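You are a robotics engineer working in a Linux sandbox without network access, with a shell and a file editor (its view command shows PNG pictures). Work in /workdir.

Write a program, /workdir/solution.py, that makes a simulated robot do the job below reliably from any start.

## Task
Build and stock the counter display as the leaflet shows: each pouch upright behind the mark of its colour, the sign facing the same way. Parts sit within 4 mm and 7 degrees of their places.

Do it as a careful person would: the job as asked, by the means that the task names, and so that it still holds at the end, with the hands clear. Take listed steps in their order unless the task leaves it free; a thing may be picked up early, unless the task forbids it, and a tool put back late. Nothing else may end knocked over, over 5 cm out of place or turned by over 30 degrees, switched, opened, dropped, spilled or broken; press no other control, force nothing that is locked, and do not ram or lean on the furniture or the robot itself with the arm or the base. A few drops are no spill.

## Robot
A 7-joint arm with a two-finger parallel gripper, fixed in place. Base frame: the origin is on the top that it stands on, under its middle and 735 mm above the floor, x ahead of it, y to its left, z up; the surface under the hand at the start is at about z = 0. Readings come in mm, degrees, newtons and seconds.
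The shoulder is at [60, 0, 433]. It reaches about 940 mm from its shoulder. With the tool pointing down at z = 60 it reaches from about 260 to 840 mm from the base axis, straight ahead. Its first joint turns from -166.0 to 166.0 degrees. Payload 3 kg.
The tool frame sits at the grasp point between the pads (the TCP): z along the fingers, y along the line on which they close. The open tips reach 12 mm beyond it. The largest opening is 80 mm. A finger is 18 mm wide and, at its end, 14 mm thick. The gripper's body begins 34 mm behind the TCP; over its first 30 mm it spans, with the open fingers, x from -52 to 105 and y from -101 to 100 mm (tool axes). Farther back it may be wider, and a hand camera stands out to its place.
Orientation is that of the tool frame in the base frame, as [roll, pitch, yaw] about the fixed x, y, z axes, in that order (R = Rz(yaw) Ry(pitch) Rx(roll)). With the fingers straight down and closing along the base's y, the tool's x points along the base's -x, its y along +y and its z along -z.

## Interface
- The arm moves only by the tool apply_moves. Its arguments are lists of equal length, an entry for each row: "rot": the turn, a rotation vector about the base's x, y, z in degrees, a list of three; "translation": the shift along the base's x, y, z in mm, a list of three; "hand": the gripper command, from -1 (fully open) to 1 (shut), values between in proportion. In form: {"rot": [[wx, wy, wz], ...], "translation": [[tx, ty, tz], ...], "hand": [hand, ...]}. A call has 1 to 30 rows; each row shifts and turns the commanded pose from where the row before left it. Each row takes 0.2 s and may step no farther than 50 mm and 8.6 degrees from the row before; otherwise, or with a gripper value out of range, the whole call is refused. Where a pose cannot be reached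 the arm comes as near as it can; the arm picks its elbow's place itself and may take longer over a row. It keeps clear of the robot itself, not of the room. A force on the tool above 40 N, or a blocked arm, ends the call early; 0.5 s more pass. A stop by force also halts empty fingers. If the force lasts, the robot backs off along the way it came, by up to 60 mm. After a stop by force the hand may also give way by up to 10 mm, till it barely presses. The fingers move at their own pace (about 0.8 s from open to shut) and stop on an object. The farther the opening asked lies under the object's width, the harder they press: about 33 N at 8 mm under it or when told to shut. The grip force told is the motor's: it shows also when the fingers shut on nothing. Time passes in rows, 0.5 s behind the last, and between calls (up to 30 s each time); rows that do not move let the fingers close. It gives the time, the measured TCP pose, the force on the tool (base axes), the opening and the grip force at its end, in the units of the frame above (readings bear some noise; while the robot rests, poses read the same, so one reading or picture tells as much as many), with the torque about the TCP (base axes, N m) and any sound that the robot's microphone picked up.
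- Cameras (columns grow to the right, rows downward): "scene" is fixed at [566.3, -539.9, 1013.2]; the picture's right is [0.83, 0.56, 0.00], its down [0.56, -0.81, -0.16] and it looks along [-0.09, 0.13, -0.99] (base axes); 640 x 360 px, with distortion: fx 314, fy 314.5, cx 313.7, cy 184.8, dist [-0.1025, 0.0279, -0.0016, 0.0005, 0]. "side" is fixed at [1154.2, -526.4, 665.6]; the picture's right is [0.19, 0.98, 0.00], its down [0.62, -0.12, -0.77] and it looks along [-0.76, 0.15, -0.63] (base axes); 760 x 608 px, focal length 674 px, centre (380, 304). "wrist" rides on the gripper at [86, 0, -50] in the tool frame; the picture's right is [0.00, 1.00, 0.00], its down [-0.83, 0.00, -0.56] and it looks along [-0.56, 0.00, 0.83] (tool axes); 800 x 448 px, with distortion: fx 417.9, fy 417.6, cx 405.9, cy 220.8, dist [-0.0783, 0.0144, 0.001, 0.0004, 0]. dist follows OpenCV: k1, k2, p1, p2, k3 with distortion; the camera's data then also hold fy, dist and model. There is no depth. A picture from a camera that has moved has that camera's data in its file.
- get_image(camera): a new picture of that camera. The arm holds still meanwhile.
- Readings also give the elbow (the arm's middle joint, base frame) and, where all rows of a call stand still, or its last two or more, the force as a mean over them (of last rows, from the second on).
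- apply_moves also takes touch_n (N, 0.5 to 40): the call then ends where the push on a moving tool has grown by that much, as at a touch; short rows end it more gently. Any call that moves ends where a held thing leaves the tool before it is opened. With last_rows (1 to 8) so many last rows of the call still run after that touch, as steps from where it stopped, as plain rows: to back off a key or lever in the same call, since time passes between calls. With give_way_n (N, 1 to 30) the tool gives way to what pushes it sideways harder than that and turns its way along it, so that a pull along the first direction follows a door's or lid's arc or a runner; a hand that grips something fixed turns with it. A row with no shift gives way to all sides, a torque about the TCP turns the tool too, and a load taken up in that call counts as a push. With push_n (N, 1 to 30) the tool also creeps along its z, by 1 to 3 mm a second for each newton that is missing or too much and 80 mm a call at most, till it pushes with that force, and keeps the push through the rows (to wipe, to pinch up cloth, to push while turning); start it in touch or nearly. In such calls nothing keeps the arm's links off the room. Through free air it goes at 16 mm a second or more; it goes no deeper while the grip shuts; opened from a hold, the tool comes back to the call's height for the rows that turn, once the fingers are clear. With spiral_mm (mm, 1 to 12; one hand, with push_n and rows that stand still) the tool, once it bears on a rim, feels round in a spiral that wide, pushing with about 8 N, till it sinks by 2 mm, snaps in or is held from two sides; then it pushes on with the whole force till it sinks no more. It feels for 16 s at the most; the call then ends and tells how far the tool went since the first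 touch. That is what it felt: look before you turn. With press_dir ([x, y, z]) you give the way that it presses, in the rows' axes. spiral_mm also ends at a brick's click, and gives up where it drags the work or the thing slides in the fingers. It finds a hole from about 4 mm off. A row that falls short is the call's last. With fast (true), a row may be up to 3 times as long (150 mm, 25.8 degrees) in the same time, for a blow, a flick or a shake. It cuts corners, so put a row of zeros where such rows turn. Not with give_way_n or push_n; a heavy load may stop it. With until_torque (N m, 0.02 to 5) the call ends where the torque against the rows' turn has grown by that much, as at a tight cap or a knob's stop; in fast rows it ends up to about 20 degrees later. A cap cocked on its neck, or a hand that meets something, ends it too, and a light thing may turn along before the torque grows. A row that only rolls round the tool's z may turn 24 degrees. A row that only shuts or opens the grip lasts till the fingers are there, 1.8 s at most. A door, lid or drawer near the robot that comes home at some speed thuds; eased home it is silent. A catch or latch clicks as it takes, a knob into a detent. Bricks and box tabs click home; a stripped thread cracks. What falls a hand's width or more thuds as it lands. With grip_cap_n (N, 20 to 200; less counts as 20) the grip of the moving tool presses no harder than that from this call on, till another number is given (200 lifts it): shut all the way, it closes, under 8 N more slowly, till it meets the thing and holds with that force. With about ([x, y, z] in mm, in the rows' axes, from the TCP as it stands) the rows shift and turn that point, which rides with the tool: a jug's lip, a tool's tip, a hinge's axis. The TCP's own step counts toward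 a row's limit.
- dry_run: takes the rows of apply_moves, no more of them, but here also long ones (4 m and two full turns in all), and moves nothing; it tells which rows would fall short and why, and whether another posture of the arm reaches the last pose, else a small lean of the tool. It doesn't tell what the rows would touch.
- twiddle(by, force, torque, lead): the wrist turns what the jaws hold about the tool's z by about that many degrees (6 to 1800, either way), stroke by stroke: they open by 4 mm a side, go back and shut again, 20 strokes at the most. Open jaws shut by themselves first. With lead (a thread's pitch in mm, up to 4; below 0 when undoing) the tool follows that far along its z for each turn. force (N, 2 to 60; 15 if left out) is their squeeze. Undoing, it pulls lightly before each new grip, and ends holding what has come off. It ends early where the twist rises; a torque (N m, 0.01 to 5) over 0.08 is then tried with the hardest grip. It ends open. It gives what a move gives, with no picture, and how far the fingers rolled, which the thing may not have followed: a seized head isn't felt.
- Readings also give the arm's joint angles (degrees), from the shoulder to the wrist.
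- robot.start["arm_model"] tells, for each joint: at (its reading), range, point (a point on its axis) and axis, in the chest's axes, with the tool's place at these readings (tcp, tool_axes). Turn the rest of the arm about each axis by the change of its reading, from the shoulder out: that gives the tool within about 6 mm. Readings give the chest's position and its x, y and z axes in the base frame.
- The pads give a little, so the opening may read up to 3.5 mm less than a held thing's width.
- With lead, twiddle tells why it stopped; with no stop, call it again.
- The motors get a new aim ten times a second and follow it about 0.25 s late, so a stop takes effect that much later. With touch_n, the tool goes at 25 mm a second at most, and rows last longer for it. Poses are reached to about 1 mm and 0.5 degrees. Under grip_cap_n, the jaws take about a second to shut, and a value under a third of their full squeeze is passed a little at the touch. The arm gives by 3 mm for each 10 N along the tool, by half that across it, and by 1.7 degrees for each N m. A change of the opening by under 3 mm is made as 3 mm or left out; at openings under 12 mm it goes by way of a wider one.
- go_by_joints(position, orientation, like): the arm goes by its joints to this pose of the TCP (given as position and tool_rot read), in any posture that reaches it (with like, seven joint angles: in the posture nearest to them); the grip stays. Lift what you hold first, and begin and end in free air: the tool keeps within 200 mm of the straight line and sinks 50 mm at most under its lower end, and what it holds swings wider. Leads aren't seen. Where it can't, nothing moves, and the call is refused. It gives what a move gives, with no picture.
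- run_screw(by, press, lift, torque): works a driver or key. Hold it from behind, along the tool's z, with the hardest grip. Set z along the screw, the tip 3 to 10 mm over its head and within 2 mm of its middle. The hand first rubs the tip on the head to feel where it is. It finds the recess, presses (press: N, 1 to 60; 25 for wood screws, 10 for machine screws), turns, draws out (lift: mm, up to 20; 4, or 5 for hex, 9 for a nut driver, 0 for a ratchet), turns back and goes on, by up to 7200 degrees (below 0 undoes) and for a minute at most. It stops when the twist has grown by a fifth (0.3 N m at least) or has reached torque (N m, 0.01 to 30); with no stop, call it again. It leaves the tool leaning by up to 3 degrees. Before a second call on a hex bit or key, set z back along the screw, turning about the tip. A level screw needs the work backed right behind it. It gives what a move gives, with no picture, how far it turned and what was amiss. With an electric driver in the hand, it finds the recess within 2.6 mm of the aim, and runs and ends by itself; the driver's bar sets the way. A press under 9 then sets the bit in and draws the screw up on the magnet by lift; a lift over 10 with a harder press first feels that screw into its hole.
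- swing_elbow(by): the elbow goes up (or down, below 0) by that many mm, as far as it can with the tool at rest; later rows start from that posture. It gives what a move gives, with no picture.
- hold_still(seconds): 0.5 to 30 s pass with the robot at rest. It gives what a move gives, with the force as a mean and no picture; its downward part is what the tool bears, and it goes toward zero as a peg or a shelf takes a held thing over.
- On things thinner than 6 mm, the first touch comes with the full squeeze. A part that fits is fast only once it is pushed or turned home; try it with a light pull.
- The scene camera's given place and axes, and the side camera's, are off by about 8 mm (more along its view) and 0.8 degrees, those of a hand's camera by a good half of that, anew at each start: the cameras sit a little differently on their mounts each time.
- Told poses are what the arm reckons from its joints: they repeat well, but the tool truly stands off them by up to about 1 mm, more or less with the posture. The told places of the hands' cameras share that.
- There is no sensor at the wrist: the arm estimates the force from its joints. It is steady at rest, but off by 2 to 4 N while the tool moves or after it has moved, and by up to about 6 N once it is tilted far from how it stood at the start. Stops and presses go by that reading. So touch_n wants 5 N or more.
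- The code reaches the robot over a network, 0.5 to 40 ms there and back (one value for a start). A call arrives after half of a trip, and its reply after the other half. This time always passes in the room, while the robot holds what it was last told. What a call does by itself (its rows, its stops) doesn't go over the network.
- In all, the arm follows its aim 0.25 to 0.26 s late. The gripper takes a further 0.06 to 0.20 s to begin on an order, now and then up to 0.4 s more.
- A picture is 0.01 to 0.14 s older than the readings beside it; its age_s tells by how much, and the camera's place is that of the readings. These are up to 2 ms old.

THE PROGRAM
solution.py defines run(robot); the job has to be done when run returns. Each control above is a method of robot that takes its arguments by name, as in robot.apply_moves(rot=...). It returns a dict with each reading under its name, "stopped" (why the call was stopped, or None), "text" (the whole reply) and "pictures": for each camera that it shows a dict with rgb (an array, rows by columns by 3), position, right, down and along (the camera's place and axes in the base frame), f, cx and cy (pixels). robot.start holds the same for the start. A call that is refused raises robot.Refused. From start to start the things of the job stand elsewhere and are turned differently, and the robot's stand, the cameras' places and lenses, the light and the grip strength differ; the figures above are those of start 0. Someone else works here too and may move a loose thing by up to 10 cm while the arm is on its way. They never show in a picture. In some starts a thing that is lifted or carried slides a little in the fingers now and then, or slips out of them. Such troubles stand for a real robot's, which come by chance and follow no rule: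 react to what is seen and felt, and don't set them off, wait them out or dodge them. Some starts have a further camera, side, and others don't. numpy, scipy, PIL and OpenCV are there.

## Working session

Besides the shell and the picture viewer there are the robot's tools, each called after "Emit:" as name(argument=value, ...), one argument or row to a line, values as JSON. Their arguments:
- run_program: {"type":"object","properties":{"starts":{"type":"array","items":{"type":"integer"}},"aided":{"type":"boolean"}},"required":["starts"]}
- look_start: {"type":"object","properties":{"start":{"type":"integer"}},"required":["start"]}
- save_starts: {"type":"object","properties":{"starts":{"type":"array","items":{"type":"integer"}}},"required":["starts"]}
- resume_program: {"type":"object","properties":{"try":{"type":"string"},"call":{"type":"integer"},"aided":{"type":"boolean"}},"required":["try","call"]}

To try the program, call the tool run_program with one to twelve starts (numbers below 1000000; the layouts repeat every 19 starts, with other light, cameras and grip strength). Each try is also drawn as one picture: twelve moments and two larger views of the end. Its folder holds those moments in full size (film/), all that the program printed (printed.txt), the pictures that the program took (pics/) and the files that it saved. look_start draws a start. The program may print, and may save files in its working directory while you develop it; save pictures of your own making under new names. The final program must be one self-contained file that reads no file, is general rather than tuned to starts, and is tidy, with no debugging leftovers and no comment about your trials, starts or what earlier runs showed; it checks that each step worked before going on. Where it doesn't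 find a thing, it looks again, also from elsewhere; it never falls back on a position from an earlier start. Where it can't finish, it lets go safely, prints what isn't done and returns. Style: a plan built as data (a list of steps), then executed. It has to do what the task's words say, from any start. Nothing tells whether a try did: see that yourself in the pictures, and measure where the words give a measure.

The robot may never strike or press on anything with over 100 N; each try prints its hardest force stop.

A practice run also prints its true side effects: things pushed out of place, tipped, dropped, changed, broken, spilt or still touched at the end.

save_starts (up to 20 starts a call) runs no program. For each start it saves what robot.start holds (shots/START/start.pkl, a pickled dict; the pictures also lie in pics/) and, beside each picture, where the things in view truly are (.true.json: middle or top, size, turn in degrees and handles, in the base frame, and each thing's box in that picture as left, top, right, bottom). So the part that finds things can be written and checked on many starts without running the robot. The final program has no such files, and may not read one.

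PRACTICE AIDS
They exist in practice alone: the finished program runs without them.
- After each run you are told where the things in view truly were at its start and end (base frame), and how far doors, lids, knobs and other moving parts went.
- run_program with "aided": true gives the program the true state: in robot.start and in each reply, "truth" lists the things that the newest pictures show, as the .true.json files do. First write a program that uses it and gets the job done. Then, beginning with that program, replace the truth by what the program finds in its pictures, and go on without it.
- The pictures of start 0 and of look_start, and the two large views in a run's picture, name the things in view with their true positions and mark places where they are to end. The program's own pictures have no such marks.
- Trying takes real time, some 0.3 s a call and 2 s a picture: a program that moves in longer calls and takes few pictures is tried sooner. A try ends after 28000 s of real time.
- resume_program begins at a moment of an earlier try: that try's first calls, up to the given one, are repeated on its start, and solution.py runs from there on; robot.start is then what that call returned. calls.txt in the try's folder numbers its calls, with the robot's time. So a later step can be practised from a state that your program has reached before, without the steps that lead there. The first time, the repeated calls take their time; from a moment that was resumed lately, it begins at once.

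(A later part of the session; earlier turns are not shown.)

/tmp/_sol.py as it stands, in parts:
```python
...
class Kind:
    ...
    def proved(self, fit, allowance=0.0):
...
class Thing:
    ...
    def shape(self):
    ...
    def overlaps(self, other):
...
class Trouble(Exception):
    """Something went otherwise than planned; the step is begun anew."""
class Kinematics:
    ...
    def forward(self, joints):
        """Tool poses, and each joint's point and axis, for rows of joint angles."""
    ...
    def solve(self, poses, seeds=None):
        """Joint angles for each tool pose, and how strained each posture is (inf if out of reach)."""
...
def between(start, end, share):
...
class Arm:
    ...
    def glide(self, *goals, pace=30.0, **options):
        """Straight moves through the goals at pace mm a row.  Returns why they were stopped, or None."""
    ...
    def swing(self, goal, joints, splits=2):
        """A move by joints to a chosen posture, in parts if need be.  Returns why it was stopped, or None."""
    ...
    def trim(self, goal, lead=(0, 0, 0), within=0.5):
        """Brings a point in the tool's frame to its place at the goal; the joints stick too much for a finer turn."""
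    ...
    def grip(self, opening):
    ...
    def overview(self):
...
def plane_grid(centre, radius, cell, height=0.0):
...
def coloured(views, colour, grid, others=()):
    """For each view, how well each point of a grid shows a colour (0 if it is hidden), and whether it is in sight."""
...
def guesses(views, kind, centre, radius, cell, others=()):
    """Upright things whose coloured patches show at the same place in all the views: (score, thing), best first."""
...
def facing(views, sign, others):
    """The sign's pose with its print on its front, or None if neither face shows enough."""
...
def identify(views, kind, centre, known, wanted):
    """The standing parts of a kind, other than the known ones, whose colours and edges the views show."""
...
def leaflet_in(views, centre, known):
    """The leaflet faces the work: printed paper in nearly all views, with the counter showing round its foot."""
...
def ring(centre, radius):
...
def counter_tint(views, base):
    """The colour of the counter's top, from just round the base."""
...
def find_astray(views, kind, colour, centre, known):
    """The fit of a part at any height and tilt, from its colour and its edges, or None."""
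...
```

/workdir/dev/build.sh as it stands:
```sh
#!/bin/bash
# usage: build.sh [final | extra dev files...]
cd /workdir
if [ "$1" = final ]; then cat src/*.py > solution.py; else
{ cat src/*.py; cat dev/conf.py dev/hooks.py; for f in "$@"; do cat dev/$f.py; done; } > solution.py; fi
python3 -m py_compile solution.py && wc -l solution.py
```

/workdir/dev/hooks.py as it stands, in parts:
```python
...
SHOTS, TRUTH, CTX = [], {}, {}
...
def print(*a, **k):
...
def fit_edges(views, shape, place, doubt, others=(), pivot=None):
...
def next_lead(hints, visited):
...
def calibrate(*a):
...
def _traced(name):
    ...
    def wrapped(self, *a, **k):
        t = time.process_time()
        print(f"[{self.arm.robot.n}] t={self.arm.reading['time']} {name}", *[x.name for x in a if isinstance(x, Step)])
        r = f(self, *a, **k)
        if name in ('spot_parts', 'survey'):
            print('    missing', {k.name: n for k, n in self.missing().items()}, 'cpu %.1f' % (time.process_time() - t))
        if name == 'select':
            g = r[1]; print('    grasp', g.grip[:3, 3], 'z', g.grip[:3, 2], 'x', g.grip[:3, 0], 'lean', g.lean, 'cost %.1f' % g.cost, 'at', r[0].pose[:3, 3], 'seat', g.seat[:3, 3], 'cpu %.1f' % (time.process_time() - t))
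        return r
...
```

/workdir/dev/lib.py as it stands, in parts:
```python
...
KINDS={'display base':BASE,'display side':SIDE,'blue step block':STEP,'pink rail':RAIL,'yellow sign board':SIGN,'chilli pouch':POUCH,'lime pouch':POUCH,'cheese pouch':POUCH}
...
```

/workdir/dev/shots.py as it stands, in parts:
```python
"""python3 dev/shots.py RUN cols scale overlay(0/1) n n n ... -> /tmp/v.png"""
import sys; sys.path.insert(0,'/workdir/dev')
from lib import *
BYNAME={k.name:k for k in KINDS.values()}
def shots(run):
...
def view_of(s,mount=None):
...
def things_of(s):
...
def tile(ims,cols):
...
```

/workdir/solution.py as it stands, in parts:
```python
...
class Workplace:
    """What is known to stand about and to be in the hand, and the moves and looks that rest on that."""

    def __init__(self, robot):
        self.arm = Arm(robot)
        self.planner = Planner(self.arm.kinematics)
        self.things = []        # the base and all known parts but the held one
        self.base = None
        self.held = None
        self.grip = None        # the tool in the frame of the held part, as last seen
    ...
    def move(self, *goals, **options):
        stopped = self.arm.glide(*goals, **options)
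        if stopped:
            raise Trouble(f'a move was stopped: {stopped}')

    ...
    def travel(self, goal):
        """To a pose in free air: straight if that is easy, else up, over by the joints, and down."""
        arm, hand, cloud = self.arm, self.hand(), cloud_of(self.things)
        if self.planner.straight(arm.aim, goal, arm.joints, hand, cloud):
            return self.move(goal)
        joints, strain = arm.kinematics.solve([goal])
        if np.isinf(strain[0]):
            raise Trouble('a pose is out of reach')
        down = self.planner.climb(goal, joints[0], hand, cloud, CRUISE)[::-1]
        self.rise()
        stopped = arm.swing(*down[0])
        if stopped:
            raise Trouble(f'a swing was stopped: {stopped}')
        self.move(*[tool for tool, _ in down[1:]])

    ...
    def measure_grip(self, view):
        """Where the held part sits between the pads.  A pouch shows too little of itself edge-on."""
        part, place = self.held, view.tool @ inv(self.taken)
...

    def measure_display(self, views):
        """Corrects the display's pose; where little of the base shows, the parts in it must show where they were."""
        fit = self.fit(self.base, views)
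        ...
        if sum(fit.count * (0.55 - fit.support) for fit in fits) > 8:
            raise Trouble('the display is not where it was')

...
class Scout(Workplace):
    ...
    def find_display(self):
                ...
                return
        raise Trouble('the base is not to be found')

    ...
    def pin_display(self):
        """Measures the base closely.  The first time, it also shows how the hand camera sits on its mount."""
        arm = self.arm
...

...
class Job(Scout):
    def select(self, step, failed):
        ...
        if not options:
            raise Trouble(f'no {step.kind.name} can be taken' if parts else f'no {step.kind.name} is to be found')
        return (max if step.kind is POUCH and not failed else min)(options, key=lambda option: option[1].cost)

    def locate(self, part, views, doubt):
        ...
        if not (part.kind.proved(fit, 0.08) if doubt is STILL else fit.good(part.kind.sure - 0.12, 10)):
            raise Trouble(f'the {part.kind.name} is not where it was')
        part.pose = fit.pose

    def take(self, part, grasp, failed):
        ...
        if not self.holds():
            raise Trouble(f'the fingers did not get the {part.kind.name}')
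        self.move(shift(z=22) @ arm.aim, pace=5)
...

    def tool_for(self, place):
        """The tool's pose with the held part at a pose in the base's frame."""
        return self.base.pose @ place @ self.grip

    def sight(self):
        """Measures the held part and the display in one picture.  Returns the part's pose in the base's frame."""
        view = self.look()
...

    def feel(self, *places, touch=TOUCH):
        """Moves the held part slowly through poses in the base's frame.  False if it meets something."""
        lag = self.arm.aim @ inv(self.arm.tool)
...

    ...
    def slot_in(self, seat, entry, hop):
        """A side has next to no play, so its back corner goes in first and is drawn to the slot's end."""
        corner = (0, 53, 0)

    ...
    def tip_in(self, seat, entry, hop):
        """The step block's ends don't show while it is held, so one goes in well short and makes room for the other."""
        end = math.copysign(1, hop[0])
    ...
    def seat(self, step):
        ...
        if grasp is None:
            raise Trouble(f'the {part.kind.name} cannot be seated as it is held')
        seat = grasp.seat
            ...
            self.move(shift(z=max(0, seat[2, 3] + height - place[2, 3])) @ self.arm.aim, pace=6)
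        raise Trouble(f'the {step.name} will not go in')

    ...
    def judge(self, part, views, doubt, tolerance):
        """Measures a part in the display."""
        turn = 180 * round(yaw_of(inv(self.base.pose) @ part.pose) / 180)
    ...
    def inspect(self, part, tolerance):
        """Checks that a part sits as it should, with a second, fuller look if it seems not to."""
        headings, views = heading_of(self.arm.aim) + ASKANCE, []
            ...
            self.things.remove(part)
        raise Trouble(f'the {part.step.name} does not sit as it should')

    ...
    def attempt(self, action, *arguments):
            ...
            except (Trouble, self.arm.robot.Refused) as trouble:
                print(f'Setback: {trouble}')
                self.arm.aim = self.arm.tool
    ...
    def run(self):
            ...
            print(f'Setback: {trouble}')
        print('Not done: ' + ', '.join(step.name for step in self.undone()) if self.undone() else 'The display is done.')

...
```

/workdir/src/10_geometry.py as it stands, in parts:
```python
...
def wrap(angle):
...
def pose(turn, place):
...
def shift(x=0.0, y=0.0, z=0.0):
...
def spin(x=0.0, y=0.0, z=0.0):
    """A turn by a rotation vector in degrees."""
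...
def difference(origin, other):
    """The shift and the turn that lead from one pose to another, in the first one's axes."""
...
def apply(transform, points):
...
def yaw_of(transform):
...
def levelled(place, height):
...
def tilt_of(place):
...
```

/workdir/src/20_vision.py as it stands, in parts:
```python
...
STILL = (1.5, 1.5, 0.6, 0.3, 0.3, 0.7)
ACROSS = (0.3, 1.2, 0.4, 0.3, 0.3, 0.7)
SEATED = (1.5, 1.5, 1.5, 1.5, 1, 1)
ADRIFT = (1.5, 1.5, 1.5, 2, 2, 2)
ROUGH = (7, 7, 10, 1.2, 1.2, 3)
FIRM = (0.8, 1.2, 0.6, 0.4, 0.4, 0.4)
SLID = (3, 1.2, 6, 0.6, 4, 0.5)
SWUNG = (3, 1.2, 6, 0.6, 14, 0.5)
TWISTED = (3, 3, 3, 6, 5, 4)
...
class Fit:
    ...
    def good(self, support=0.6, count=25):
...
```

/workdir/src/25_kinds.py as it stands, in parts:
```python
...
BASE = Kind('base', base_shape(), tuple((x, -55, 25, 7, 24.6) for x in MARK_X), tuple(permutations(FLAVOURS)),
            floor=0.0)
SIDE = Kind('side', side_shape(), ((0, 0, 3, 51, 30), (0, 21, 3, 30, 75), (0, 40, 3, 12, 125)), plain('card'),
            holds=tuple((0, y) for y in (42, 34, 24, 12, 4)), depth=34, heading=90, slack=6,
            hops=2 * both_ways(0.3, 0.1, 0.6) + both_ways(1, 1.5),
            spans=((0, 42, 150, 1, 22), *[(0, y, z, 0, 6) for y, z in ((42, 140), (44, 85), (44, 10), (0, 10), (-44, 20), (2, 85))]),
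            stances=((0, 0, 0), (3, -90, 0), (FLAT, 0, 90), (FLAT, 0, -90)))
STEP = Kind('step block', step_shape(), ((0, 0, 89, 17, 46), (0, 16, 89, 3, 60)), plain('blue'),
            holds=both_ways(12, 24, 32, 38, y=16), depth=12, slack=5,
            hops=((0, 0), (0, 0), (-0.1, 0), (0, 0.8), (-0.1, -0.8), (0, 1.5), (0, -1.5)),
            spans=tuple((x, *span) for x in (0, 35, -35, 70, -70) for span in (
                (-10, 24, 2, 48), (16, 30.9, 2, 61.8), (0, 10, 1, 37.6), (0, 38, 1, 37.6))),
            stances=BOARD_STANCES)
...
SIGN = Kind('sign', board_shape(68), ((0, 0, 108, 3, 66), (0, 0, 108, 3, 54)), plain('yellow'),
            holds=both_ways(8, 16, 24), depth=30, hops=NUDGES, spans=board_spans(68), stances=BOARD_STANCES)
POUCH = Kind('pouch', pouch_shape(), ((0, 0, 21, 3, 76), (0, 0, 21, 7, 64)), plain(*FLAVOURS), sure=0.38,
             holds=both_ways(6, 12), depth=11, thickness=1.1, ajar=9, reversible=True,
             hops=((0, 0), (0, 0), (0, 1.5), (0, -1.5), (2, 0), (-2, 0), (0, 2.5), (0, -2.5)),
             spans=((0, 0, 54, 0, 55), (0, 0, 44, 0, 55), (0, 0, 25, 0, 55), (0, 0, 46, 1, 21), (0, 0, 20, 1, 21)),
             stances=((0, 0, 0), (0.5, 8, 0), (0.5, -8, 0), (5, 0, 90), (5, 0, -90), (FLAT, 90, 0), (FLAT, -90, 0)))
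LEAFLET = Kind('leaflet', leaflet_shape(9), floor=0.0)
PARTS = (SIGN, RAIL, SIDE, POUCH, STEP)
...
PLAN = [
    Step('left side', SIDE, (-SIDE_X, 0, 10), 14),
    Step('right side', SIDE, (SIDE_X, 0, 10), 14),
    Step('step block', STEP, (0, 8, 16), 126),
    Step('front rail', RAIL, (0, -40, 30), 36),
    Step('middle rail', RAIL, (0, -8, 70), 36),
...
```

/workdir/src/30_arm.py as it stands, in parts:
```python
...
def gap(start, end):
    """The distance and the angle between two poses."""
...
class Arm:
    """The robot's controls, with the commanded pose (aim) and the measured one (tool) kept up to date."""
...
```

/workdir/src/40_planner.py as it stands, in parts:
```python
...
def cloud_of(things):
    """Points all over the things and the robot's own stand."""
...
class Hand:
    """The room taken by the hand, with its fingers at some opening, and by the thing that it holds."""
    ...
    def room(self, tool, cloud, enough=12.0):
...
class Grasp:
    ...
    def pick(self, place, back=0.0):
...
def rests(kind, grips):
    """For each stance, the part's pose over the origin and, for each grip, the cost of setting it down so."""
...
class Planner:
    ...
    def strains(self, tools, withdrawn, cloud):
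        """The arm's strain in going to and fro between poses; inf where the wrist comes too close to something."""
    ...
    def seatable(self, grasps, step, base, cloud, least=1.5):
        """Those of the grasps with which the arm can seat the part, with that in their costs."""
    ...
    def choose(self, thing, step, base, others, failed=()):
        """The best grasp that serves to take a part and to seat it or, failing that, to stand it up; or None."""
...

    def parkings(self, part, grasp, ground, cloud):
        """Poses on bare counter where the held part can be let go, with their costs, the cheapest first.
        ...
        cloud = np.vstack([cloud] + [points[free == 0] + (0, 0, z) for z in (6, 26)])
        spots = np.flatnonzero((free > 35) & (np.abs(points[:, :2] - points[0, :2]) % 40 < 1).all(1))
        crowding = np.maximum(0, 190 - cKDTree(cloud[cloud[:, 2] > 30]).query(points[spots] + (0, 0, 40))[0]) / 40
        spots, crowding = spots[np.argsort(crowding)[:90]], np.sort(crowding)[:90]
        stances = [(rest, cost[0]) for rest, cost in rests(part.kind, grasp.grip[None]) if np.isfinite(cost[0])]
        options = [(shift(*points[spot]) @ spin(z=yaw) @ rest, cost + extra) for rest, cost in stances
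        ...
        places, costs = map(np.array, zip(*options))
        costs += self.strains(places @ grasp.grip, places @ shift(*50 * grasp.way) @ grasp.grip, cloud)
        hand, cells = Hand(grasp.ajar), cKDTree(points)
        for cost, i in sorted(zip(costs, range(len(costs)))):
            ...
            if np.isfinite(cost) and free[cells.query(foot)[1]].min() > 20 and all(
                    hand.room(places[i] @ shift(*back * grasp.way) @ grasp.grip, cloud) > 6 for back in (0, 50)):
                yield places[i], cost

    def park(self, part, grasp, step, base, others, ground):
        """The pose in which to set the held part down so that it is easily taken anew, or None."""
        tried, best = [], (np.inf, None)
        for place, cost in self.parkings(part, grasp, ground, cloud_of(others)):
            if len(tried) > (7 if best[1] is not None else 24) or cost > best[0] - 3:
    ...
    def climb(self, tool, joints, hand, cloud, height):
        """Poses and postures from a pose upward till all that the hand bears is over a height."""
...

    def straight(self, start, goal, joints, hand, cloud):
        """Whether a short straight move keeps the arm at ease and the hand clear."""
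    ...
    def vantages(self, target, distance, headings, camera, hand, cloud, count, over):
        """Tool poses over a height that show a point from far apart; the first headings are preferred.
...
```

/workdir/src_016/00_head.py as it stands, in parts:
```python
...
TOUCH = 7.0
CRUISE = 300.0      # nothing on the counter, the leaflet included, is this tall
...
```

```bash
cd /workdir; cat > src/60_job.py <<'E'


# ---------------------------------------------------------------- getting about and looking

ALL_ROUND = np.arange(0, 360, 30)
ASKANCE = np.array([60, -60, 90, -90, 120, -120, 30, -30])


def heading_of(tool):
    return yaw_of(tool @ spin(z=90)) - 90


class Workplace:
    """What is known to stand about and to be in the hand, and the moves and looks that rest on that."""

    def __init__(self, robot):
        self.arm = Arm(robot)
        self.planner = Planner(self.arm.kinematics)
        self.things = []        # the base, the leaflet and all known parts but the held one
        self.base = None
        self.held = None
        self.grasp = None       # how the held part was taken, or where it last slid to
        self.grip = None        # the tool in the frame of the held part, as last seen
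        self.grip_seen = False  # whether the last picture showed that

    def others(self, thing):
        return [other for other in self.things if other is not thing]

    def built(self):
        return [thing for thing in self.things if thing.step]

    def loose(self):
        return [thing for thing in self.things if thing.kind in PARTS and not thing.step]

    def hand(self):
        return Hand(self.grasp.width if self.held else self.arm.asked_opening, self.held, self.grip)

    def move(self, *goals, **options):
        stopped = self.arm.glide(*goals, **options)
        if stopped:
            raise Trouble(f'a move was stopped: {stopped}')

    def rise(self):
        path = self.planner.climb(self.arm.aim, self.arm.joints, self.hand(), cloud_of(self.things), CRUISE)
        self.move(*[tool for tool, _ in path[1:]])

    def travel(self, goal):
        """To a pose in free air: straight if that is easy, else up, over by the joints, and down."""
        arm, hand, cloud = self.arm, self.hand(), cloud_of(self.things)
        if self.planner.straight(arm.aim, goal, arm.joints, hand, cloud):
            return self.move(goal)
        joints, strain = arm.kinematics.solve([goal])
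        if np.isinf(strain[0]):
            raise Trouble('a pose is out of reach')
        up, down = self.planner.arch((arm.aim, arm.joints), (goal, joints[0]), hand, cloud)
        self.move(*[tool for tool, _ in up[1:]])
        stopped = arm.swing(*down[0])
        if stopped:
            raise Trouble(f'a swing was stopped: {stopped}')
        self.move(*[tool for tool, _ in down[1:]])

    def look(self):
        view = self.arm.look()
        if self.held:
            self.measure_grip(view)
            view.carried = [replace(self.held, pose=view.tool @ inv(self.grip))]
        return view

    def look_at(self, target, distance, headings=ALL_ROUND, count=1, over=0):
        camera = self.arm.told_mount @ spin(x=7, y=22 if self.held else 0)
        tools = self.planner.vantages(target, distance, headings, camera, self.hand(), cloud_of(self.things),
                                      count, over)
        bearing = self.arm.kinematics.bearing(target)
        views = []
        for tool in sorted(tools, key=lambda tool: wrap(bearing - heading_of(tool) + 45)):
            self.travel(tool)
            views.append(self.look())
        return views

    def fit(self, thing, views, doubt=STILL):
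        """Fits a thing that is not in the hand; the doubt's x runs along it."""
        place = thing.pose if thing.step or thing.astray else levelled(thing.pose, thing.kind.floor)
        return fit_edges(views, thing.shape, place, doubt, self.others(thing), thing.kind.axes)

    def holds(self):
        return 0.4 * self.grasp.width < self.arm.opening < self.grasp.width + (3 if self.grasp.width < 7 else 7)

    def measure_grip(self, view):
        """Where the held part sits between the pads."""
        kind, taken = self.held.kind, self.grasp.grip
        if not self.holds():
            raise Trouble(f'the {kind.name} has left the hand')
        place = view.tool @ inv(taken)
        fit = firm = fit_edges([view], kind.shape, place, FIRM, self.things, taken)
        for doubt in (SLID, SWUNG, TWISTED)[:2 + (self.grasp.seat is None)] if firm.support < 1.1 * kind.sure else ():
            loose = fit_edges([view], kind.shape, place, doubt, self.things, taken)
            if loose.support > fit.support + 0.15 and loose.count > 0.6 * firm.count:
                fit = loose
        self.grip_seen = fit.good(0.42, 15)
        if self.grip_seen:
            self.grip = inv(fit.pose) @ view.tool
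            if fit is not firm:
                self.grasp = replace(self.grasp, grip=self.grip)

    def measure_display(self, views):
        """Corrects the display's pose; where little of the base shows, the parts in it must show where they were."""
        fit = self.fit(self.base, views)
        if fit.good(0.65):
            return self.move_display(fit.pose)
        fits = [fit] + [self.fit(part, views) for part in self.built() if part.kind is not POUCH]
        if sum(fit.count * (0.55 - fit.support) for fit in fits) > 8:
            raise Trouble('the display is not where it was')

    def move_display(self, place):
        change = place @ inv(self.base.pose)
        for thing in [self.base] + self.built():
            thing.pose = change @ thing.pose


class Scout(Workplace):
    """Finds the base, the leaflet and the loose parts."""

    def __init__(self, robot):
        super().__init__(robot)
        self.calibrated = False
        self.views = []         # the pictures of the last survey
        self.former = []        # parts as they were last known, before they were to be found anew

    def scan(self, target, distance, headings=ALL_ROUND, count=1, over=CRUISE - 15):
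        views = self.look_at(target, distance, headings, count, min(over, 200) if self.held else over)
        self.views += views
        return views

    def overview_hints(self, kinds):
        view = self.arm.overview()
        gaze = apply(view.eye, (0, 0, -view.eye[2, 3] / view.eye[2, 2]))
        found = [guess for kind in kinds for guess in guesses([view], kind, gaze, 510, 5)[:6]]
        return [(score, thing.middle) for score, thing in found] + [(0.1, place) for place in ring(gaze, 200)]

    def find_display(self):
        visited = []
        for _ in range(5):
            headings = ALL_ROUND
            if self.base and not visited:
                lead = self.base.middle
                headings = yaw_of(self.base.pose) + 90 + np.array([0, 25, -25, 50, -50, 75, -75])
            else:
                lead = next_lead(self.overview_hints([BASE]), visited)
            visited.append(lead)
            views = self.scan(lead, 440, np.roll(headings, 4 * len(visited) - 4))
            if views and self.spot_display(views, lead) and self.pin_display():
                return
        raise Trouble('the base is not to be found')

    def spot_display(self, views, centre):
        kind = replace(BASE, colourings=(self.base.colours,)) if self.calibrated else BASE
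        candidates = [guess for _, guess in guesses(views, kind, centre, 240, 4)[:4]] + [self.base] * self.calibrated
        fits = []
        for guess in candidates:
            parts = [replace(part, pose=guess.pose @ inv(self.base.pose) @ part.pose) for part in self.built()]
            fits.append((fit_edges(views, BASE.shape, guess.pose, ROUGH, parts), guess))
        fit, guess = max(fits, key=lambda fit: fit[0].support, default=(Fit(None), None))
        if not fit.good(0.52 if self.calibrated else 0.6, 60):
            return False
        if self.base is None:
            self.base = guess
            self.things.append(guess)
        self.base.colours = guess.colours
        self.move_display(fit.pose)
        return True

    def pin_display(self):
        """Measures the base closely.  The first time, it also shows how the hand camera sits on its mount."""
        arm = self.arm
        if self.calibrated:
            fit = self.fit(self.base, self.scan(self.base.middle, 350, count=2, over=190), (3, 3, 0.6, 0.3, 0.3, 1))
            if fit.good(0.52):
                self.move_display(fit.pose)
            return fit.good(0.52)
        views = self.scan(self.base.middle, 310, count=6, over=190)
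        mount, place, quality = calibrate(views, BASE.shape, self.base.pose, arm.mount)
        if len(views) > 2 and quality > 0.8:
            arm.mount, self.base.pose, self.calibrated = mount, place, True
            for view in self.views:
                view.eye = view.told @ mount
            arm.counter_tint = counter_tint(views, self.base)
            for view in self.views:
                view.counter_tint = arm.counter_tint
        return self.calibrated

    def colours_for(self, step):
        return step.kind.colourings[0] if step.mark is None else (self.base.colours[step.mark],) * 3

    def missing(self):
        """How many parts of each kind and colouring are not known."""
        return (Counter((step.kind, self.colours_for(step)) for step in PLAN)
                - Counter((thing.kind, thing.colours) for thing in self.things))

    def find_parts(self):
        visited = []
        while self.missing() and len(visited) < 9:
            kinds = [kind for kind in PARTS if any(kind is wanted for wanted, _ in self.missing())]
            hints = [(0.7 if thing.astray else 1.0, thing.middle) for thing in self.former if thing.kind in kinds]
            if len(visited) > 3 or not hints:
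                hunches = self.overview_hints(kind for kind in kinds if kind is not SIDE)
                hunches += [(0.35, thing.middle) for thing in self.loose()]
                hunches += [(0.2, place) for place in ring(self.base.middle, 280)]
                hints += [hunch for hunch in hunches if 140 < math.dist(hunch[1], self.base.middle) < 480]
                hints += [(0.3, self.base.middle)] * (len(visited) > 3)
            lead = next_lead(hints, visited)
            views = self.scan(lead, 420, ALL_ROUND + 15 * len(visited), count=3)
            visited.append(lead)
            if views and not self.spot_standing(views, kinds, lead) and (self.former or len(visited) > 3):
                self.spot_fallen(views, kinds, lead)

    def admit(self, part, views):
        """Takes note of a part that has been found.  A sign must also show which way it faces."""
        if part.kind is SIGN:
            part.pose = facing(views, part, self.things)
        if part.pose is not None and self.missing()[part.kind, part.colours]:
            self.things.append(part)
        return part in self.things

    def spot_standing(self, views, kinds, centre):
        found = []
        for kind in kinds:
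            count = sum(count for (wanted, _), count in self.missing().items() if wanted is kind)
            found += identify(views, kind, centre, self.things + found, count)
        for part in found:
            others = self.things + [other for other in found if other is not part]
            fit = fit_edges(views, part.shape, levelled(part.pose, part.kind.floor), STILL, others, part.kind.axes)
            part.pose = fit.pose
            if part.kind.proved(fit, -0.06) and fit.count > 50:
                self.admit(part, views)
        return any(part in self.things for part in found)

    def spot_fallen(self, views, kinds, centre):
        for kind, colours in sorted(self.missing().elements(), key=lambda wanted: kinds.index(wanted[0])):
            fit = find_astray(views, kind, colours[0], centre, self.things)
            if fit:
                standing = tilt_of(fit.pose) < 4 and abs(fit.pose[2, 3] - kind.floor) < 2.5
                part = Thing(kind, fit.pose, colours, astray=not standing)
                if not any(part.overlaps(other) for other in self.things if other.kind is kind):
                    self.admit(part, views)

    def find_leaflet(self):
        former = [thing for thing in self.things if thing.kind is LEAFLET]
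        rest = [thing for thing in self.things if thing not in former]
        leaflet = leaflet_in(self.views, self.base.middle, rest)
        self.things = rest + ([leaflet] if leaflet else former)

    def forget(self, parts):
        self.former += parts
        self.things = [thing for thing in self.things if thing not in parts]

    def survey(self):
        """Finds all anew; with a part in the hand, only the display."""
        self.rise()
        if self.held:
            return self.find_display()
        self.views = []
        self.find_display()
        self.forget(self.loose())
        self.find_parts()
        self.find_leaflet()
        self.former = self.former if self.missing() else []

    def ground(self):
        """Points on the counter, and how far each is from anything that was not seen to be bare counter."""
        grid = plane_grid(self.base.middle, 520, 10)
        values, seen = coloured(self.views, 'counter', grid, self.things)
        bare = ((values > 0.2).sum(0) > 0.6 * seen.sum(0)) & (seen.sum(0) > 1)
        free = 10 * cv2.distanceTransform(cv2.medianBlur(bare.astype(np.uint8), 3), cv2.DIST_L2, 3)
        return grid.reshape(-1, 3), free.ravel()


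# ---------------------------------------------------------------- the job

class Job(Scout):
    def __init__(self, robot):
        super().__init__(robot)
        self.tried = defaultdict(list)  # for each step, the grips with which it has been begun
        self.troubled = None            # the part that was in the hand at the last setback
        self.reviewed = False           # whether the whole display has been checked since it last changed

    def select(self, step):
        """The part for a step and the grasp for it.  Strays go first; the back row gets the harder pouches."""
        parts = [part for part in self.built() if part.step is step] or [
            part for part in self.loose() if part.kind is step.kind and part.colours == self.colours_for(step)]
        options = [(part, self.planner.choose(part, step, self.base.pose, self.others(part), self.tried[step]))
                   for part in parts]
        options = [option for option in options if option[1]]
        if not options:
            raise Trouble(f'no {step.kind.name} can be taken' if parts else f'no {step.kind.name} is to be found')
        sense = -1 if step.kind is POUCH and not self.tried[step] else 1
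        return min(options, key=lambda option: (not option[0].astray, sense * option[1].cost))

    def locate(self, part, views, doubt):
        fit = self.fit(part, views, doubt)
        if not (fit.good(part.kind.sure - 0.12, 10) if doubt is ACROSS else part.kind.proved(fit, 0.08)):
            raise Trouble(f'the {part.kind.name} is not where it was')
        part.pose = fit.pose

    def take(self, part, grasp, step):
        arm = self.arm
        if abs(arm.asked_opening - grasp.ajar) > 1:
            arm.grip(grasp.ajar)
        if not part.step:
            headings = ALL_ROUND if part.astray else heading_of(grasp.pick(part.pose)) + ASKANCE
            views = self.look_at(part.middle, 150 + part.shape.radius, headings, count=2 + part.astray)
            self.locate(part, views, ADRIFT if part.astray else STILL)
        self.travel(grasp.pick(part.pose, grasp.depth + 18))
        if grasp.seat is not None:
            self.locate(part, [self.look()], ACROSS)
        self.tried[step].append(grasp.grip)
        goal = grasp.pick(part.pose)
        self.move(grasp.pick(part.pose, grasp.depth + 4))
        if grasp.seat is None:
            arm.trim(grasp.pick(part.pose, grasp.depth + 4))
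        stopped = arm.glide(goal, pace=4, touch_n=TOUCH)
        short = difference(arm.tool, goal)[2] if stopped else 0.0
        if short > grasp.spare + 1:
            self.move(grasp.pick(part.pose, grasp.depth + 18), pace=10)
            raise Trouble(f'the fingers met something at the {part.kind.name}')
        if not stopped and grasp.seat is not None:
            arm.trim(goal)
        arm.grip(0)
        self.things.remove(part)
        self.held, self.grasp = part, replace(grasp, grip=grasp.grip @ shift(z=-short))
        self.grip, part.step, part.seated = self.grasp.grip, None, None
        if not self.holds():
            raise Trouble(f'the fingers did not get the {part.kind.name}')
        self.move(shift(z=22) @ arm.aim, pace=5)
        self.look()

    def release(self, opening, retreat):
        part, self.held = self.held, None
        self.things.append(part)
        self.arm.grip(opening)
        self.move(retreat, pace=10)

    def set_down(self, step):
        """Stands the held part on bare counter, where it can be taken anew."""
        arm, part = self.arm, self.held
        place = self.planner.park(part, self.grip, self.grasp.ajar, step, self.base.pose, self.things, self.ground())
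        if place is None:
            raise Trouble(f'there is no room to set the {part.kind.name} down')
        self.travel(shift(z=35) @ place @ self.grip)
        self.look()
        self.move(shift(z=10) @ place @ self.grip, pace=8)
        arm.trim(shift(z=10) @ place @ self.grip)
        for _ in range(3):
            height = (arm.tool - place @ self.grip)[2, 3]
            if arm.glide(shift(z=-height - 16) @ arm.aim, pace=1.5, touch_n=TOUCH) and (arm.tool - place @ self.grip)[2, 3] < 3.5:
                break
        else:
            raise Trouble(f'the {part.kind.name} finds no footing')
        part.pose, part.astray = arm.tool @ inv(self.grip), True
        if tilt_of(part.pose) < 12:
            part.pose = levelled(part.pose, 0)
        self.release(self.grasp.ajar, arm.aim @ shift(z=-50))

    def tool_for(self, place):
        """The tool's pose with the held part at a pose in the base's frame."""
        return self.base.pose @ place @ self.grip

    def sight(self):
        """Measures the held part and the display in one picture.  Returns the part's pose in the base's frame."""
        view = self.look()
        if not self.grip_seen and self.held.kind is not POUCH:
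            raise Trouble(f'the {self.held.kind.name} is not in the hand as it was')
        self.measure_display([view])
        return inv(self.base.pose) @ view.tool @ inv(self.grip)

    def feel(self, *places, touch=TOUCH):
        """Moves the held part slowly through poses in the base's frame.  False if it meets something."""
        lag = self.arm.aim @ inv(self.arm.tool)
        return not self.arm.glide(*[lag @ self.tool_for(place) for place in places], pace=2, touch_n=touch)

    def hover(self, place, lead, within):
        self.move(self.tool_for(place), pace=6)
        self.arm.trim(self.tool_for(place), apply(inv(self.grip), lead), within)

    def slot_in(self, seat, entry, hop):
        """A side has next to no play, so its back corner goes in first and is drawn to the slot's end."""
        corner = (0, 53, 0)

        def tilted(y, z, tilt, x=0.0):
            return shift(x, y, entry + z) @ seat @ shift(*corner) @ spin(x=-tilt) @ inv(shift(*corner))

        for offset in (hop[0], hop[0] / 2):
            self.hover(tilted(-2.5, 2, 4, offset), corner, 0.25)
            if self.feel(tilted(-2.5, -4.5, 4, offset)):
                self.feel(tilted(1, -4.5, 4), tilted(1.3, -4.5, 1), tilted(0.8, -7, 0), tilted(0.3, -entry - 2, 0),
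                          touch=TOUCH + 2)
                return

    def tip_in(self, seat, entry, hop):
        """The step block's ends don't show while it is held, so one goes in well short and makes room for the other."""
        end = math.copysign(1, hop[0])
        corner = (90.3 * end, 0, 0)

        def tilted(x, z, tilt):
            return shift(x * end, 0, entry + z) @ seat @ shift(*corner) @ spin(y=tilt * end) @ inv(shift(*corner))

        self.hover(tilted(-6, 3, 4), corner, 0.5)
        self.feel(tilted(-6, -7, 4), tilted(2.5, -7, 4), tilted(2.5, -7, 0), tilted(0, -10, 0))

    def set_in(self, step, seat, height, hop):
        x, y = hop[0] + step.berth * (height > 0.9 * step.entry), hop[1]
        self.hover(shift(x, y, height) @ seat, (0, 0, 0), 0.5)
        end = shift(*np.clip(hop, -1, 1), 0.3 if step.kind is POUCH else -1.5) @ seat
        self.feel(*[shift(x, y, height - 13) @ seat] * int(height > 17), end)

    def seat(self, step):
        """Puts the held part into its seat and lets it go."""
        part = self.held
        options = self.planner.seatable([replace(self.grasp, grip=self.grip)], step, self.base.pose,
                                        cloud_of(self.things), least=0.3)
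        if not options:
            raise Trouble(f'the {part.kind.name} cannot be seated as it is held')
        grasp = min(options, key=lambda option: option.cost)
        aside = shift(y=-85) if step.kind is STEP else shift(x=step.berth)
        self.travel(self.tool_for(aside @ shift(z=205 - step.seat[2]) @ grasp.seat))
        self.sight()
        self.move(self.tool_for(aside @ shift(z=step.entry + 9) @ grasp.seat), pace=20)
        self.sight()
        height = step.entry + 4
        for hop in step.kind.hops:
            if gap(self.grip, grasp.grip)[1] > 9:
                raise Trouble(f'the {part.kind.name} has turned in the hand')
            if step.kind is SIDE:
                self.slot_in(grasp.seat, step.entry, hop)
            elif step.kind is STEP and height > step.entry:
                self.tip_in(grasp.seat, step.entry, hop)
            else:
                self.set_in(step, grasp.seat, height, hop)
            place = self.sight()
            short = np.abs(apply(place, part.shape.corners) - apply(grasp.seat, part.shape.corners))[:, 2].max()
            if short < step.kind.slack:
                part.pose, part.step, part.astray, self.reviewed = self.base.pose @ place, step, False, False
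                return self.release(step.kind.ajar, shift(z=step.kind.depth + 12) @ self.arm.aim)
            height = step.entry + 3 if step.kind is SIDE else short + 6
            self.move(shift(z=max(0, grasp.seat[2, 3] + height - place[2, 3])) @ self.arm.aim, pace=6)
        raise Trouble(f'the {step.name} will not go in')

    def judge(self, part, views, doubt, tolerance):
        """Measures a part in the display."""
        turn = 180 * round(yaw_of(inv(self.base.pose) @ part.pose) / 180)
        goal = self.base.pose @ shift(*part.step.seat) @ spin(z=turn)
        fit = fit_edges(views, part.shape, goal, doubt, self.others(part))
        part.seated = None
        if fit.count > 15 and part.kind.proved(fit, 0.1):
            middle = shift(*part.shape.middle)
            x, y, z, *turn = difference(goal @ middle, fit.pose @ middle)
            part.pose = fit.pose
            part.seated = bool(math.hypot(x, y) < tolerance and abs(z) < 3 and np.linalg.norm(turn) < 5.5)

    def inspect(self, part, tolerance):
        """Checks that a part sits as it should, with a second, fuller look if it seems not to."""
        headings, views = heading_of(self.arm.aim) + ASKANCE, []
        for doubt in (SEATED, 2.5 * np.array(SEATED)):
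            views += self.look_at(part.middle, 270, ALL_ROUND if views else headings, count=2 + bool(views))
            self.measure_display(views)
            self.judge(part, views, doubt, tolerance)
            if part.seated:
                return
        if part.seated is None:
            self.forget([part])
        raise Trouble(f'the {part.step.name} does not sit as it should')

    def review(self):
        """Checks all that shows in the display; what is in doubt counts as not done."""
        views = self.look_at(apply(self.base.pose, (0, 0, 80)), 330, count=3)
        self.measure_display(views)
        for part in self.built():
            if part.kind not in (SIDE, STEP):
                self.judge(part, views, SEATED, 3.3)
                part.seated = part.seated or None
        self.reviewed = True

    def placed(self, step):
        return next((part for part in self.built() if part.step is step), None)

    def perform(self, step):
        """Takes a step one stage on: a stray is stood up, any other part is seated and checked."""
        if self.held or not self.placed(step) or self.placed(step).seated is False:
            if not self.held:
                self.take(*self.select(step), step)
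            if self.grasp.seat is None:
                return self.set_down(step)
            self.seat(step)
        self.inspect(self.placed(step), 2.6 if len(self.tried[step]) < 2 else 3.3)

    def check_hand(self):
        """Opens a hand that has lost its part, and notes where that was."""
        if self.held and not self.holds():
            part, self.held, self.reviewed = self.held, None, False
            part.pose, part.astray = shift(*self.arm.tool[:2, 3]) @ inv(shift(*part.shape.middle)), True
            self.former.append(part)
            self.arm.grip(13)

    def recover(self, step):
        """Looks all over anew.  A part that gives trouble twice in one hold is set down."""
        self.check_hand()
        twice, self.troubled = self.held and self.held is self.troubled, self.held
        self.survey()
        if twice:
            self.set_down(step)
        elif not self.held and not self.reviewed and any(part.kind not in (SIDE, STEP) for part in self.built()):
            self.review()

    def undone(self):
        return [step for step in PLAN if not any(part.step is step and part.seated for part in self.things)]

    def work(self):
        stages, unsure = Counter(), True
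        while self.undone() or not self.reviewed:
            step = (self.undone() or PLAN[-1:])[0]
            stages[step] += 1
            if stages[step] > 14:
                return
            try:
                if unsure:
                    self.recover(step)
                elif self.undone():
                    self.perform(step)
                else:
                    self.review()
                unsure = False
            except (Trouble, self.arm.robot.Refused) as trouble:
                print(f'Setback: {trouble}')
                self.arm.aim, unsure = self.arm.tool, True

    def withdraw(self):
        """Leaves the hand empty and clear of all."""
        self.check_hand()
        if self.held:
            self.set_down(self.undone()[0])
        self.rise()

    def run(self):
        self.work()
        try:
            self.withdraw()
        except (Trouble, self.arm.robot.Refused) as trouble:
            print(f'Setback: {trouble}')
        print('Not done: ' + ', '.join(step.name for step in self.undone()) if self.undone() else 'The display is done.')


def run(robot):
    Job(robot).run()
E
python3 - <<'E'
import sys; sys.path.insert(0,'/workdir/dev'); from ed import *
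sub('40_planner.py',"def parkings(self, part, grasp, ground, cloud):","def parkings(self, part, grip, opening, ground, cloud):")
sub('40_planner.py',"rests(part.kind, grasp.grip[None])","rests(part.kind, grip[None])")
sub('40_planner.py',"self.strains(places @ grasp.grip, places @ shift(*50 * grasp.way) @ grasp.grip, cloud)","self.strains(places @ grip, places @ grip @ shift(z=-50), cloud)")
sub('40_planner.py',"hand, cells = Hand(grasp.ajar), cKDTree(points)","hand, cells = Hand(opening), cKDTree(points)")
sub('40_planner.py',"hand.room(places[i] @ shift(*back * grasp.way) @ grasp.grip, cloud) > 6 for back in (0, 50))","hand.room(places[i] @ grip @ shift(z=-back), cloud) > 6 for back in (0, 50))")
sub('40_planner.py',"def park(self, part, grasp, step, base, others, ground):","def park(self, part, grip, opening, step, base, others, ground):")
sub('40_planner.py',"self.parkings(part, grasp, ground, cloud_of(others))","self.parkings(part, grip, opening, ground, cloud_of(others))")
sub('40_planner.py',"    def straight(",'''    def arch(self, start, goal, hand, cloud):
        """The way up from one pose and posture and down to another, so high that a swing between them is clear."""
        for height in (CRUISE, CRUISE + 45, CRUISE + 90):
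            up, down = (self.climb(*end, hand, cloud, height) for end in (start, goal))
            tools = self.kinematics.forward(np.linspace(up[-1][1], down[-1][1], 16))[0]
            if all(hand.room(tool, cloud, 25) >= 25 for tool in tools):
                break
        return up, down[::-1]

    def straight(''')
E
cat > dev/conf.py <<'E'

VERBOSE = False
LOGFITS = ('fit', 'measure_grip', 'judge', 'spot_display', 'spot_standing', 'leaflet_in')
TRACED = ('survey', 'spot_standing', 'spot_fallen', 'find_leaflet', 'select', 'take', 'seat', 'release', 'inspect', 'set_down', 'review')
SPEAK = ('run', 'work')
E
python3 - <<'E'
import sys; sys.path.insert(0,'/workdir/dev'); from ed import *
H='/workdir/dev/hooks.py'
sub(H,"""        if name in ('spot_parts', 'survey'):
            print('    missing', {k.name: n for k, n in self.missing().items()}, 'cpu %.1f' % (time.process_time() - t))""","""        if name in ('spot_standing', 'spot_fallen', 'survey'):
            print('    missing', {k.name + ' ' + c[0]: n for (k, c), n in self.missing().items()}, 'cpu %.1f' % (time.process_time() - t),
                  [(x.kind.name, x.middle.round().tolist(), round(tilt_of(x.pose))) for x in self.things if x.astray])
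        if name == 'find_leaflet':
            print('    leaflet', [(x.pose[:2, 3].round().tolist(), round(yaw_of(x.pose))) for x in self.things if x.kind is LEAFLET], 'cpu %.1f' % (time.process_time() - t))
        if name == 'set_down':
            x = self.things[-1]; print('    set down at', x.middle, 'tilt %.1f' % tilt_of(x.pose), 'cpu %.1f' % (time.process_time() - t))""")
sub(H,"'seat', g.seat[:3, 3],","'seat', g.seat is not None and g.seat[:3, 3], 'width', g.width,")
sub('/workdir/dev/shots.py',"BYNAME={k.name:k for k in KINDS.values()}","BYNAME={k.name:k for k in [*KINDS.values(),LEAFLET]}")
E
dev/build.sh
cat > /tmp/g.py <<'E'
import sys; sys.path.insert(0,'/workdir/dev')
from shots import *
ims=[]
for run in ['16/%d'%i for i in (0,1,2,3,4,5,6,11,15,16,17,18)]+['15/%d'%i for i in (7,8,9,10,12,13,14)]:
    S=shots(run); n=next(i for i,s in enumerate(S) if 'take' in s['stack']); m=S[n]['mount']; T=things_of(S[n]); B=[t for t in T if t.kind is BASE][0]
    L=[t for s in S for t in s['truth'] if 'leaflet' in t['name']][0]; P=shift(*L['centre'][:2])@spin(z=L['yaw'])@shift(y=-96.5)
    V=[view_of(s,m) for s in S[:n] if s['cam']=='wrist']
    j=Scout.__new__(Scout); j.views=V; j.things=T; j.base=B
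    t=time.time(); j.find_leaflet(); l=[x for x in j.things if x.kind is LEAFLET]
    print(run,len(V),l and difference(P,l[0].pose).round(),'%.1f'%(time.time()-t),flush=True)
    pts,free=j.ground(); k=int(len(free)**.5); im=np.zeros((k*k,3),np.uint8); im[free>0]=(90,90,90); im[free>35]=(255,255,255)
    for x in j.things:
        q=cKDTree(pts).query(apply(x.pose,x.shape.skin)*(1,1,0))[1]; im[q]=(0,0,255) if x.kind is not LEAFLET else (255,0,0)
    im[np.linalg.norm(pts,axis=1)<100]=(0,255,0)
    im=cv2.resize(im.reshape(k,k,3)[::-1],None,fx=3,fy=3,interpolation=0); cv2.putText(im,run,(4,16),0,.55,(0,255,255),2); ims.append(im)
cv2.imwrite('/tmp/v.png',tile(ims,5))
E
python3 /tmp/g.py
```

```text
2054 solution.py
16/0 16 [ 5.  5. -1.  2.  0. -0.] 7.0
16/1 13 [-3.  3. -0.  1.  1.  1.] 5.7
16/2 13 [-7. -0.  6. -1.  0. -0.] 5.7
16/3 13 [-9.  1.  2.  0.  0.  0.] 5.3
16/4 13 [-0.  1.  6.  0.  0.  0.] 5.6
16/5 13 [-9.  6.  0.  1.  0.  1.] 5.6
16/6 13 [8. 5. 0. 1. 1. 1.] 5.3
16/11 19 [-2.  6.  1.  0. -0. -1.] 7.4
16/15 13 [-5.  6.  0.  0.  0. -0.] 5.2
16/16 13 [ 0. -1.  5.  1.  0.  0.] 5.3
16/17 13 [ 6.  6.  1. -0.  1.  1.] 5.1
16/18 13 [ 7.  2. -0.  0.  0. -0.] 5.1
15/7 13 [ 8.  3. -1.  1.  1.  1.] 5.5
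15/8 13 [ 0.  2. -0.  0. -0.  0.] 6.0
15/9 16 [-59.   2.   4.   0.  -0.  -0.] 6.8
15/10 13 [ 3.  3. -0.  0.  0. -1.] 5.3
15/12 13 [ 3.  5. -1.  1.  0. -1.] 5.5
15/13 13 [-5.  5.  1. -0. -0. -0.] 5.2
15/14 13 [ 1.  4.  4.  0. -0. -0.] 5.7
```

View /tmp/v.png

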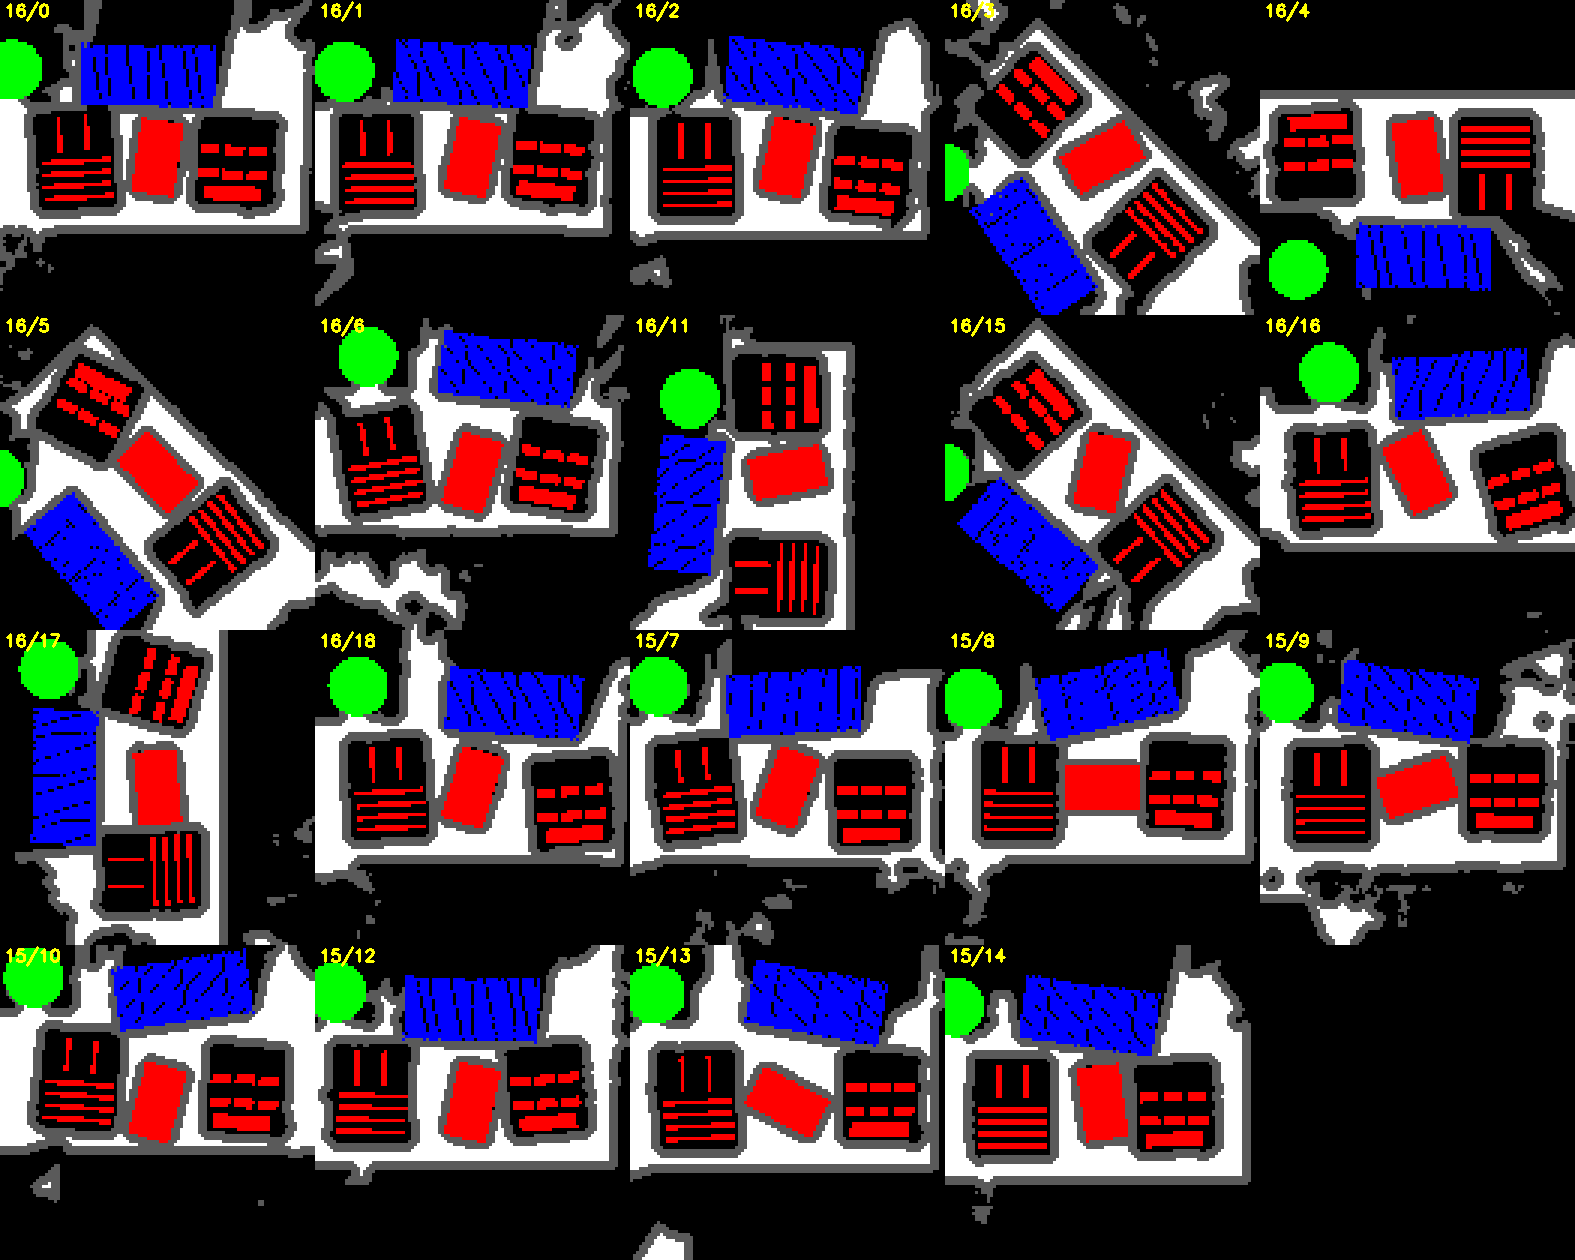

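```bash
cd /workdir; python3 - <<'E'
import sys; sys.path.insert(0,'/workdir/dev'); from ed import *
sub('60_job.py','''        free = 10 * cv2.distanceTransform(cv2.medianBlur(bare.astype(np.uint8), 3), cv2.DIST_L2, 3)
        return grid.reshape(-1, 3), free.ravel()
''','''        labels = cv2.connectedComponents(cv2.medianBlur(bare.astype(np.uint8), 3), connectivity=4)[1]
        counter = np.isin(labels, labels[np.linalg.norm(grid - self.base.middle, axis=2) < 150]) & (labels > 0)
        return grid.reshape(-1, 3), 10 * cv2.distanceTransform(counter.astype(np.uint8), cv2.DIST_L2, 3).ravel()
''')
cut('40_planner.py',"        spots = np.flatnonzero((free > 35)","        spots, crowding = ",'''        spots = np.flatnonzero((free > 35) & ((points - points[0] + 1) % 30 < 2).all(1))
        crowding = np.maximum(0, 150 - cKDTree(cloud[cloud[:, 2] > 30]).query(points[spots] + (0, 0, 40))[0]) / 40
        crowding += np.maximum(0, 90 - free[spots]) / 20 + np.maximum(0, np.linalg.norm(points[spots], axis=1) - 640) / 40
''')
sub('40_planner.py',"spots[np.argsort(crowding)[:90]], np.sort(crowding)[:90]","spots[np.argsort(crowding)[:150]], np.sort(crowding)[:150]")
E
cat > dev/inject.py <<'E'


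_run0, _seat0, _undone0 = run, Job.seat, Job.undone


def _seat(self, step):
    todo = CTX.setdefault('drops', None)
    if todo is None:
        CTX['rng'] = np.random.default_rng(int(abs(self.base.pose[0, 3])) // 5 + SEED)
        todo = CTX['drops'] = [PLAN[i] for i in (DROPS if not isinstance(DROPS, int) else CTX['rng'].choice(13, DROPS, replace=False))]
    if step in todo:
        todo.remove(step)
        self.rise()
        goal = self.tool_for(shift(z=205 - step.seat[2]) @ self.grasp.seat)
        goal[2, 3] = max(goal[2, 3], self.arm.aim[2, 3])
        self.travel(between(self.arm.aim, goal, CTX['rng'].uniform(*SHARE)))
        self.arm.grip(40); self.arm.rest(2); self.arm.grip(0)
        raise Trouble('injected ' + step.name)
    _seat0(self, step)


Job.seat = _seat
Job.undone = lambda self: [s for s in _undone0(self) if SUBSET is None or PLAN.index(s) in SUBSET]
E
cat > dev/i1.py <<'E'
SUBSET, DROPS, SHARE, SEED = [2, 6, 7, 9], [2, 6, 7, 9], (0.3, 0.8), 0
E
dev/build.sh i1 inject
```

```text
2080 solution.py
```

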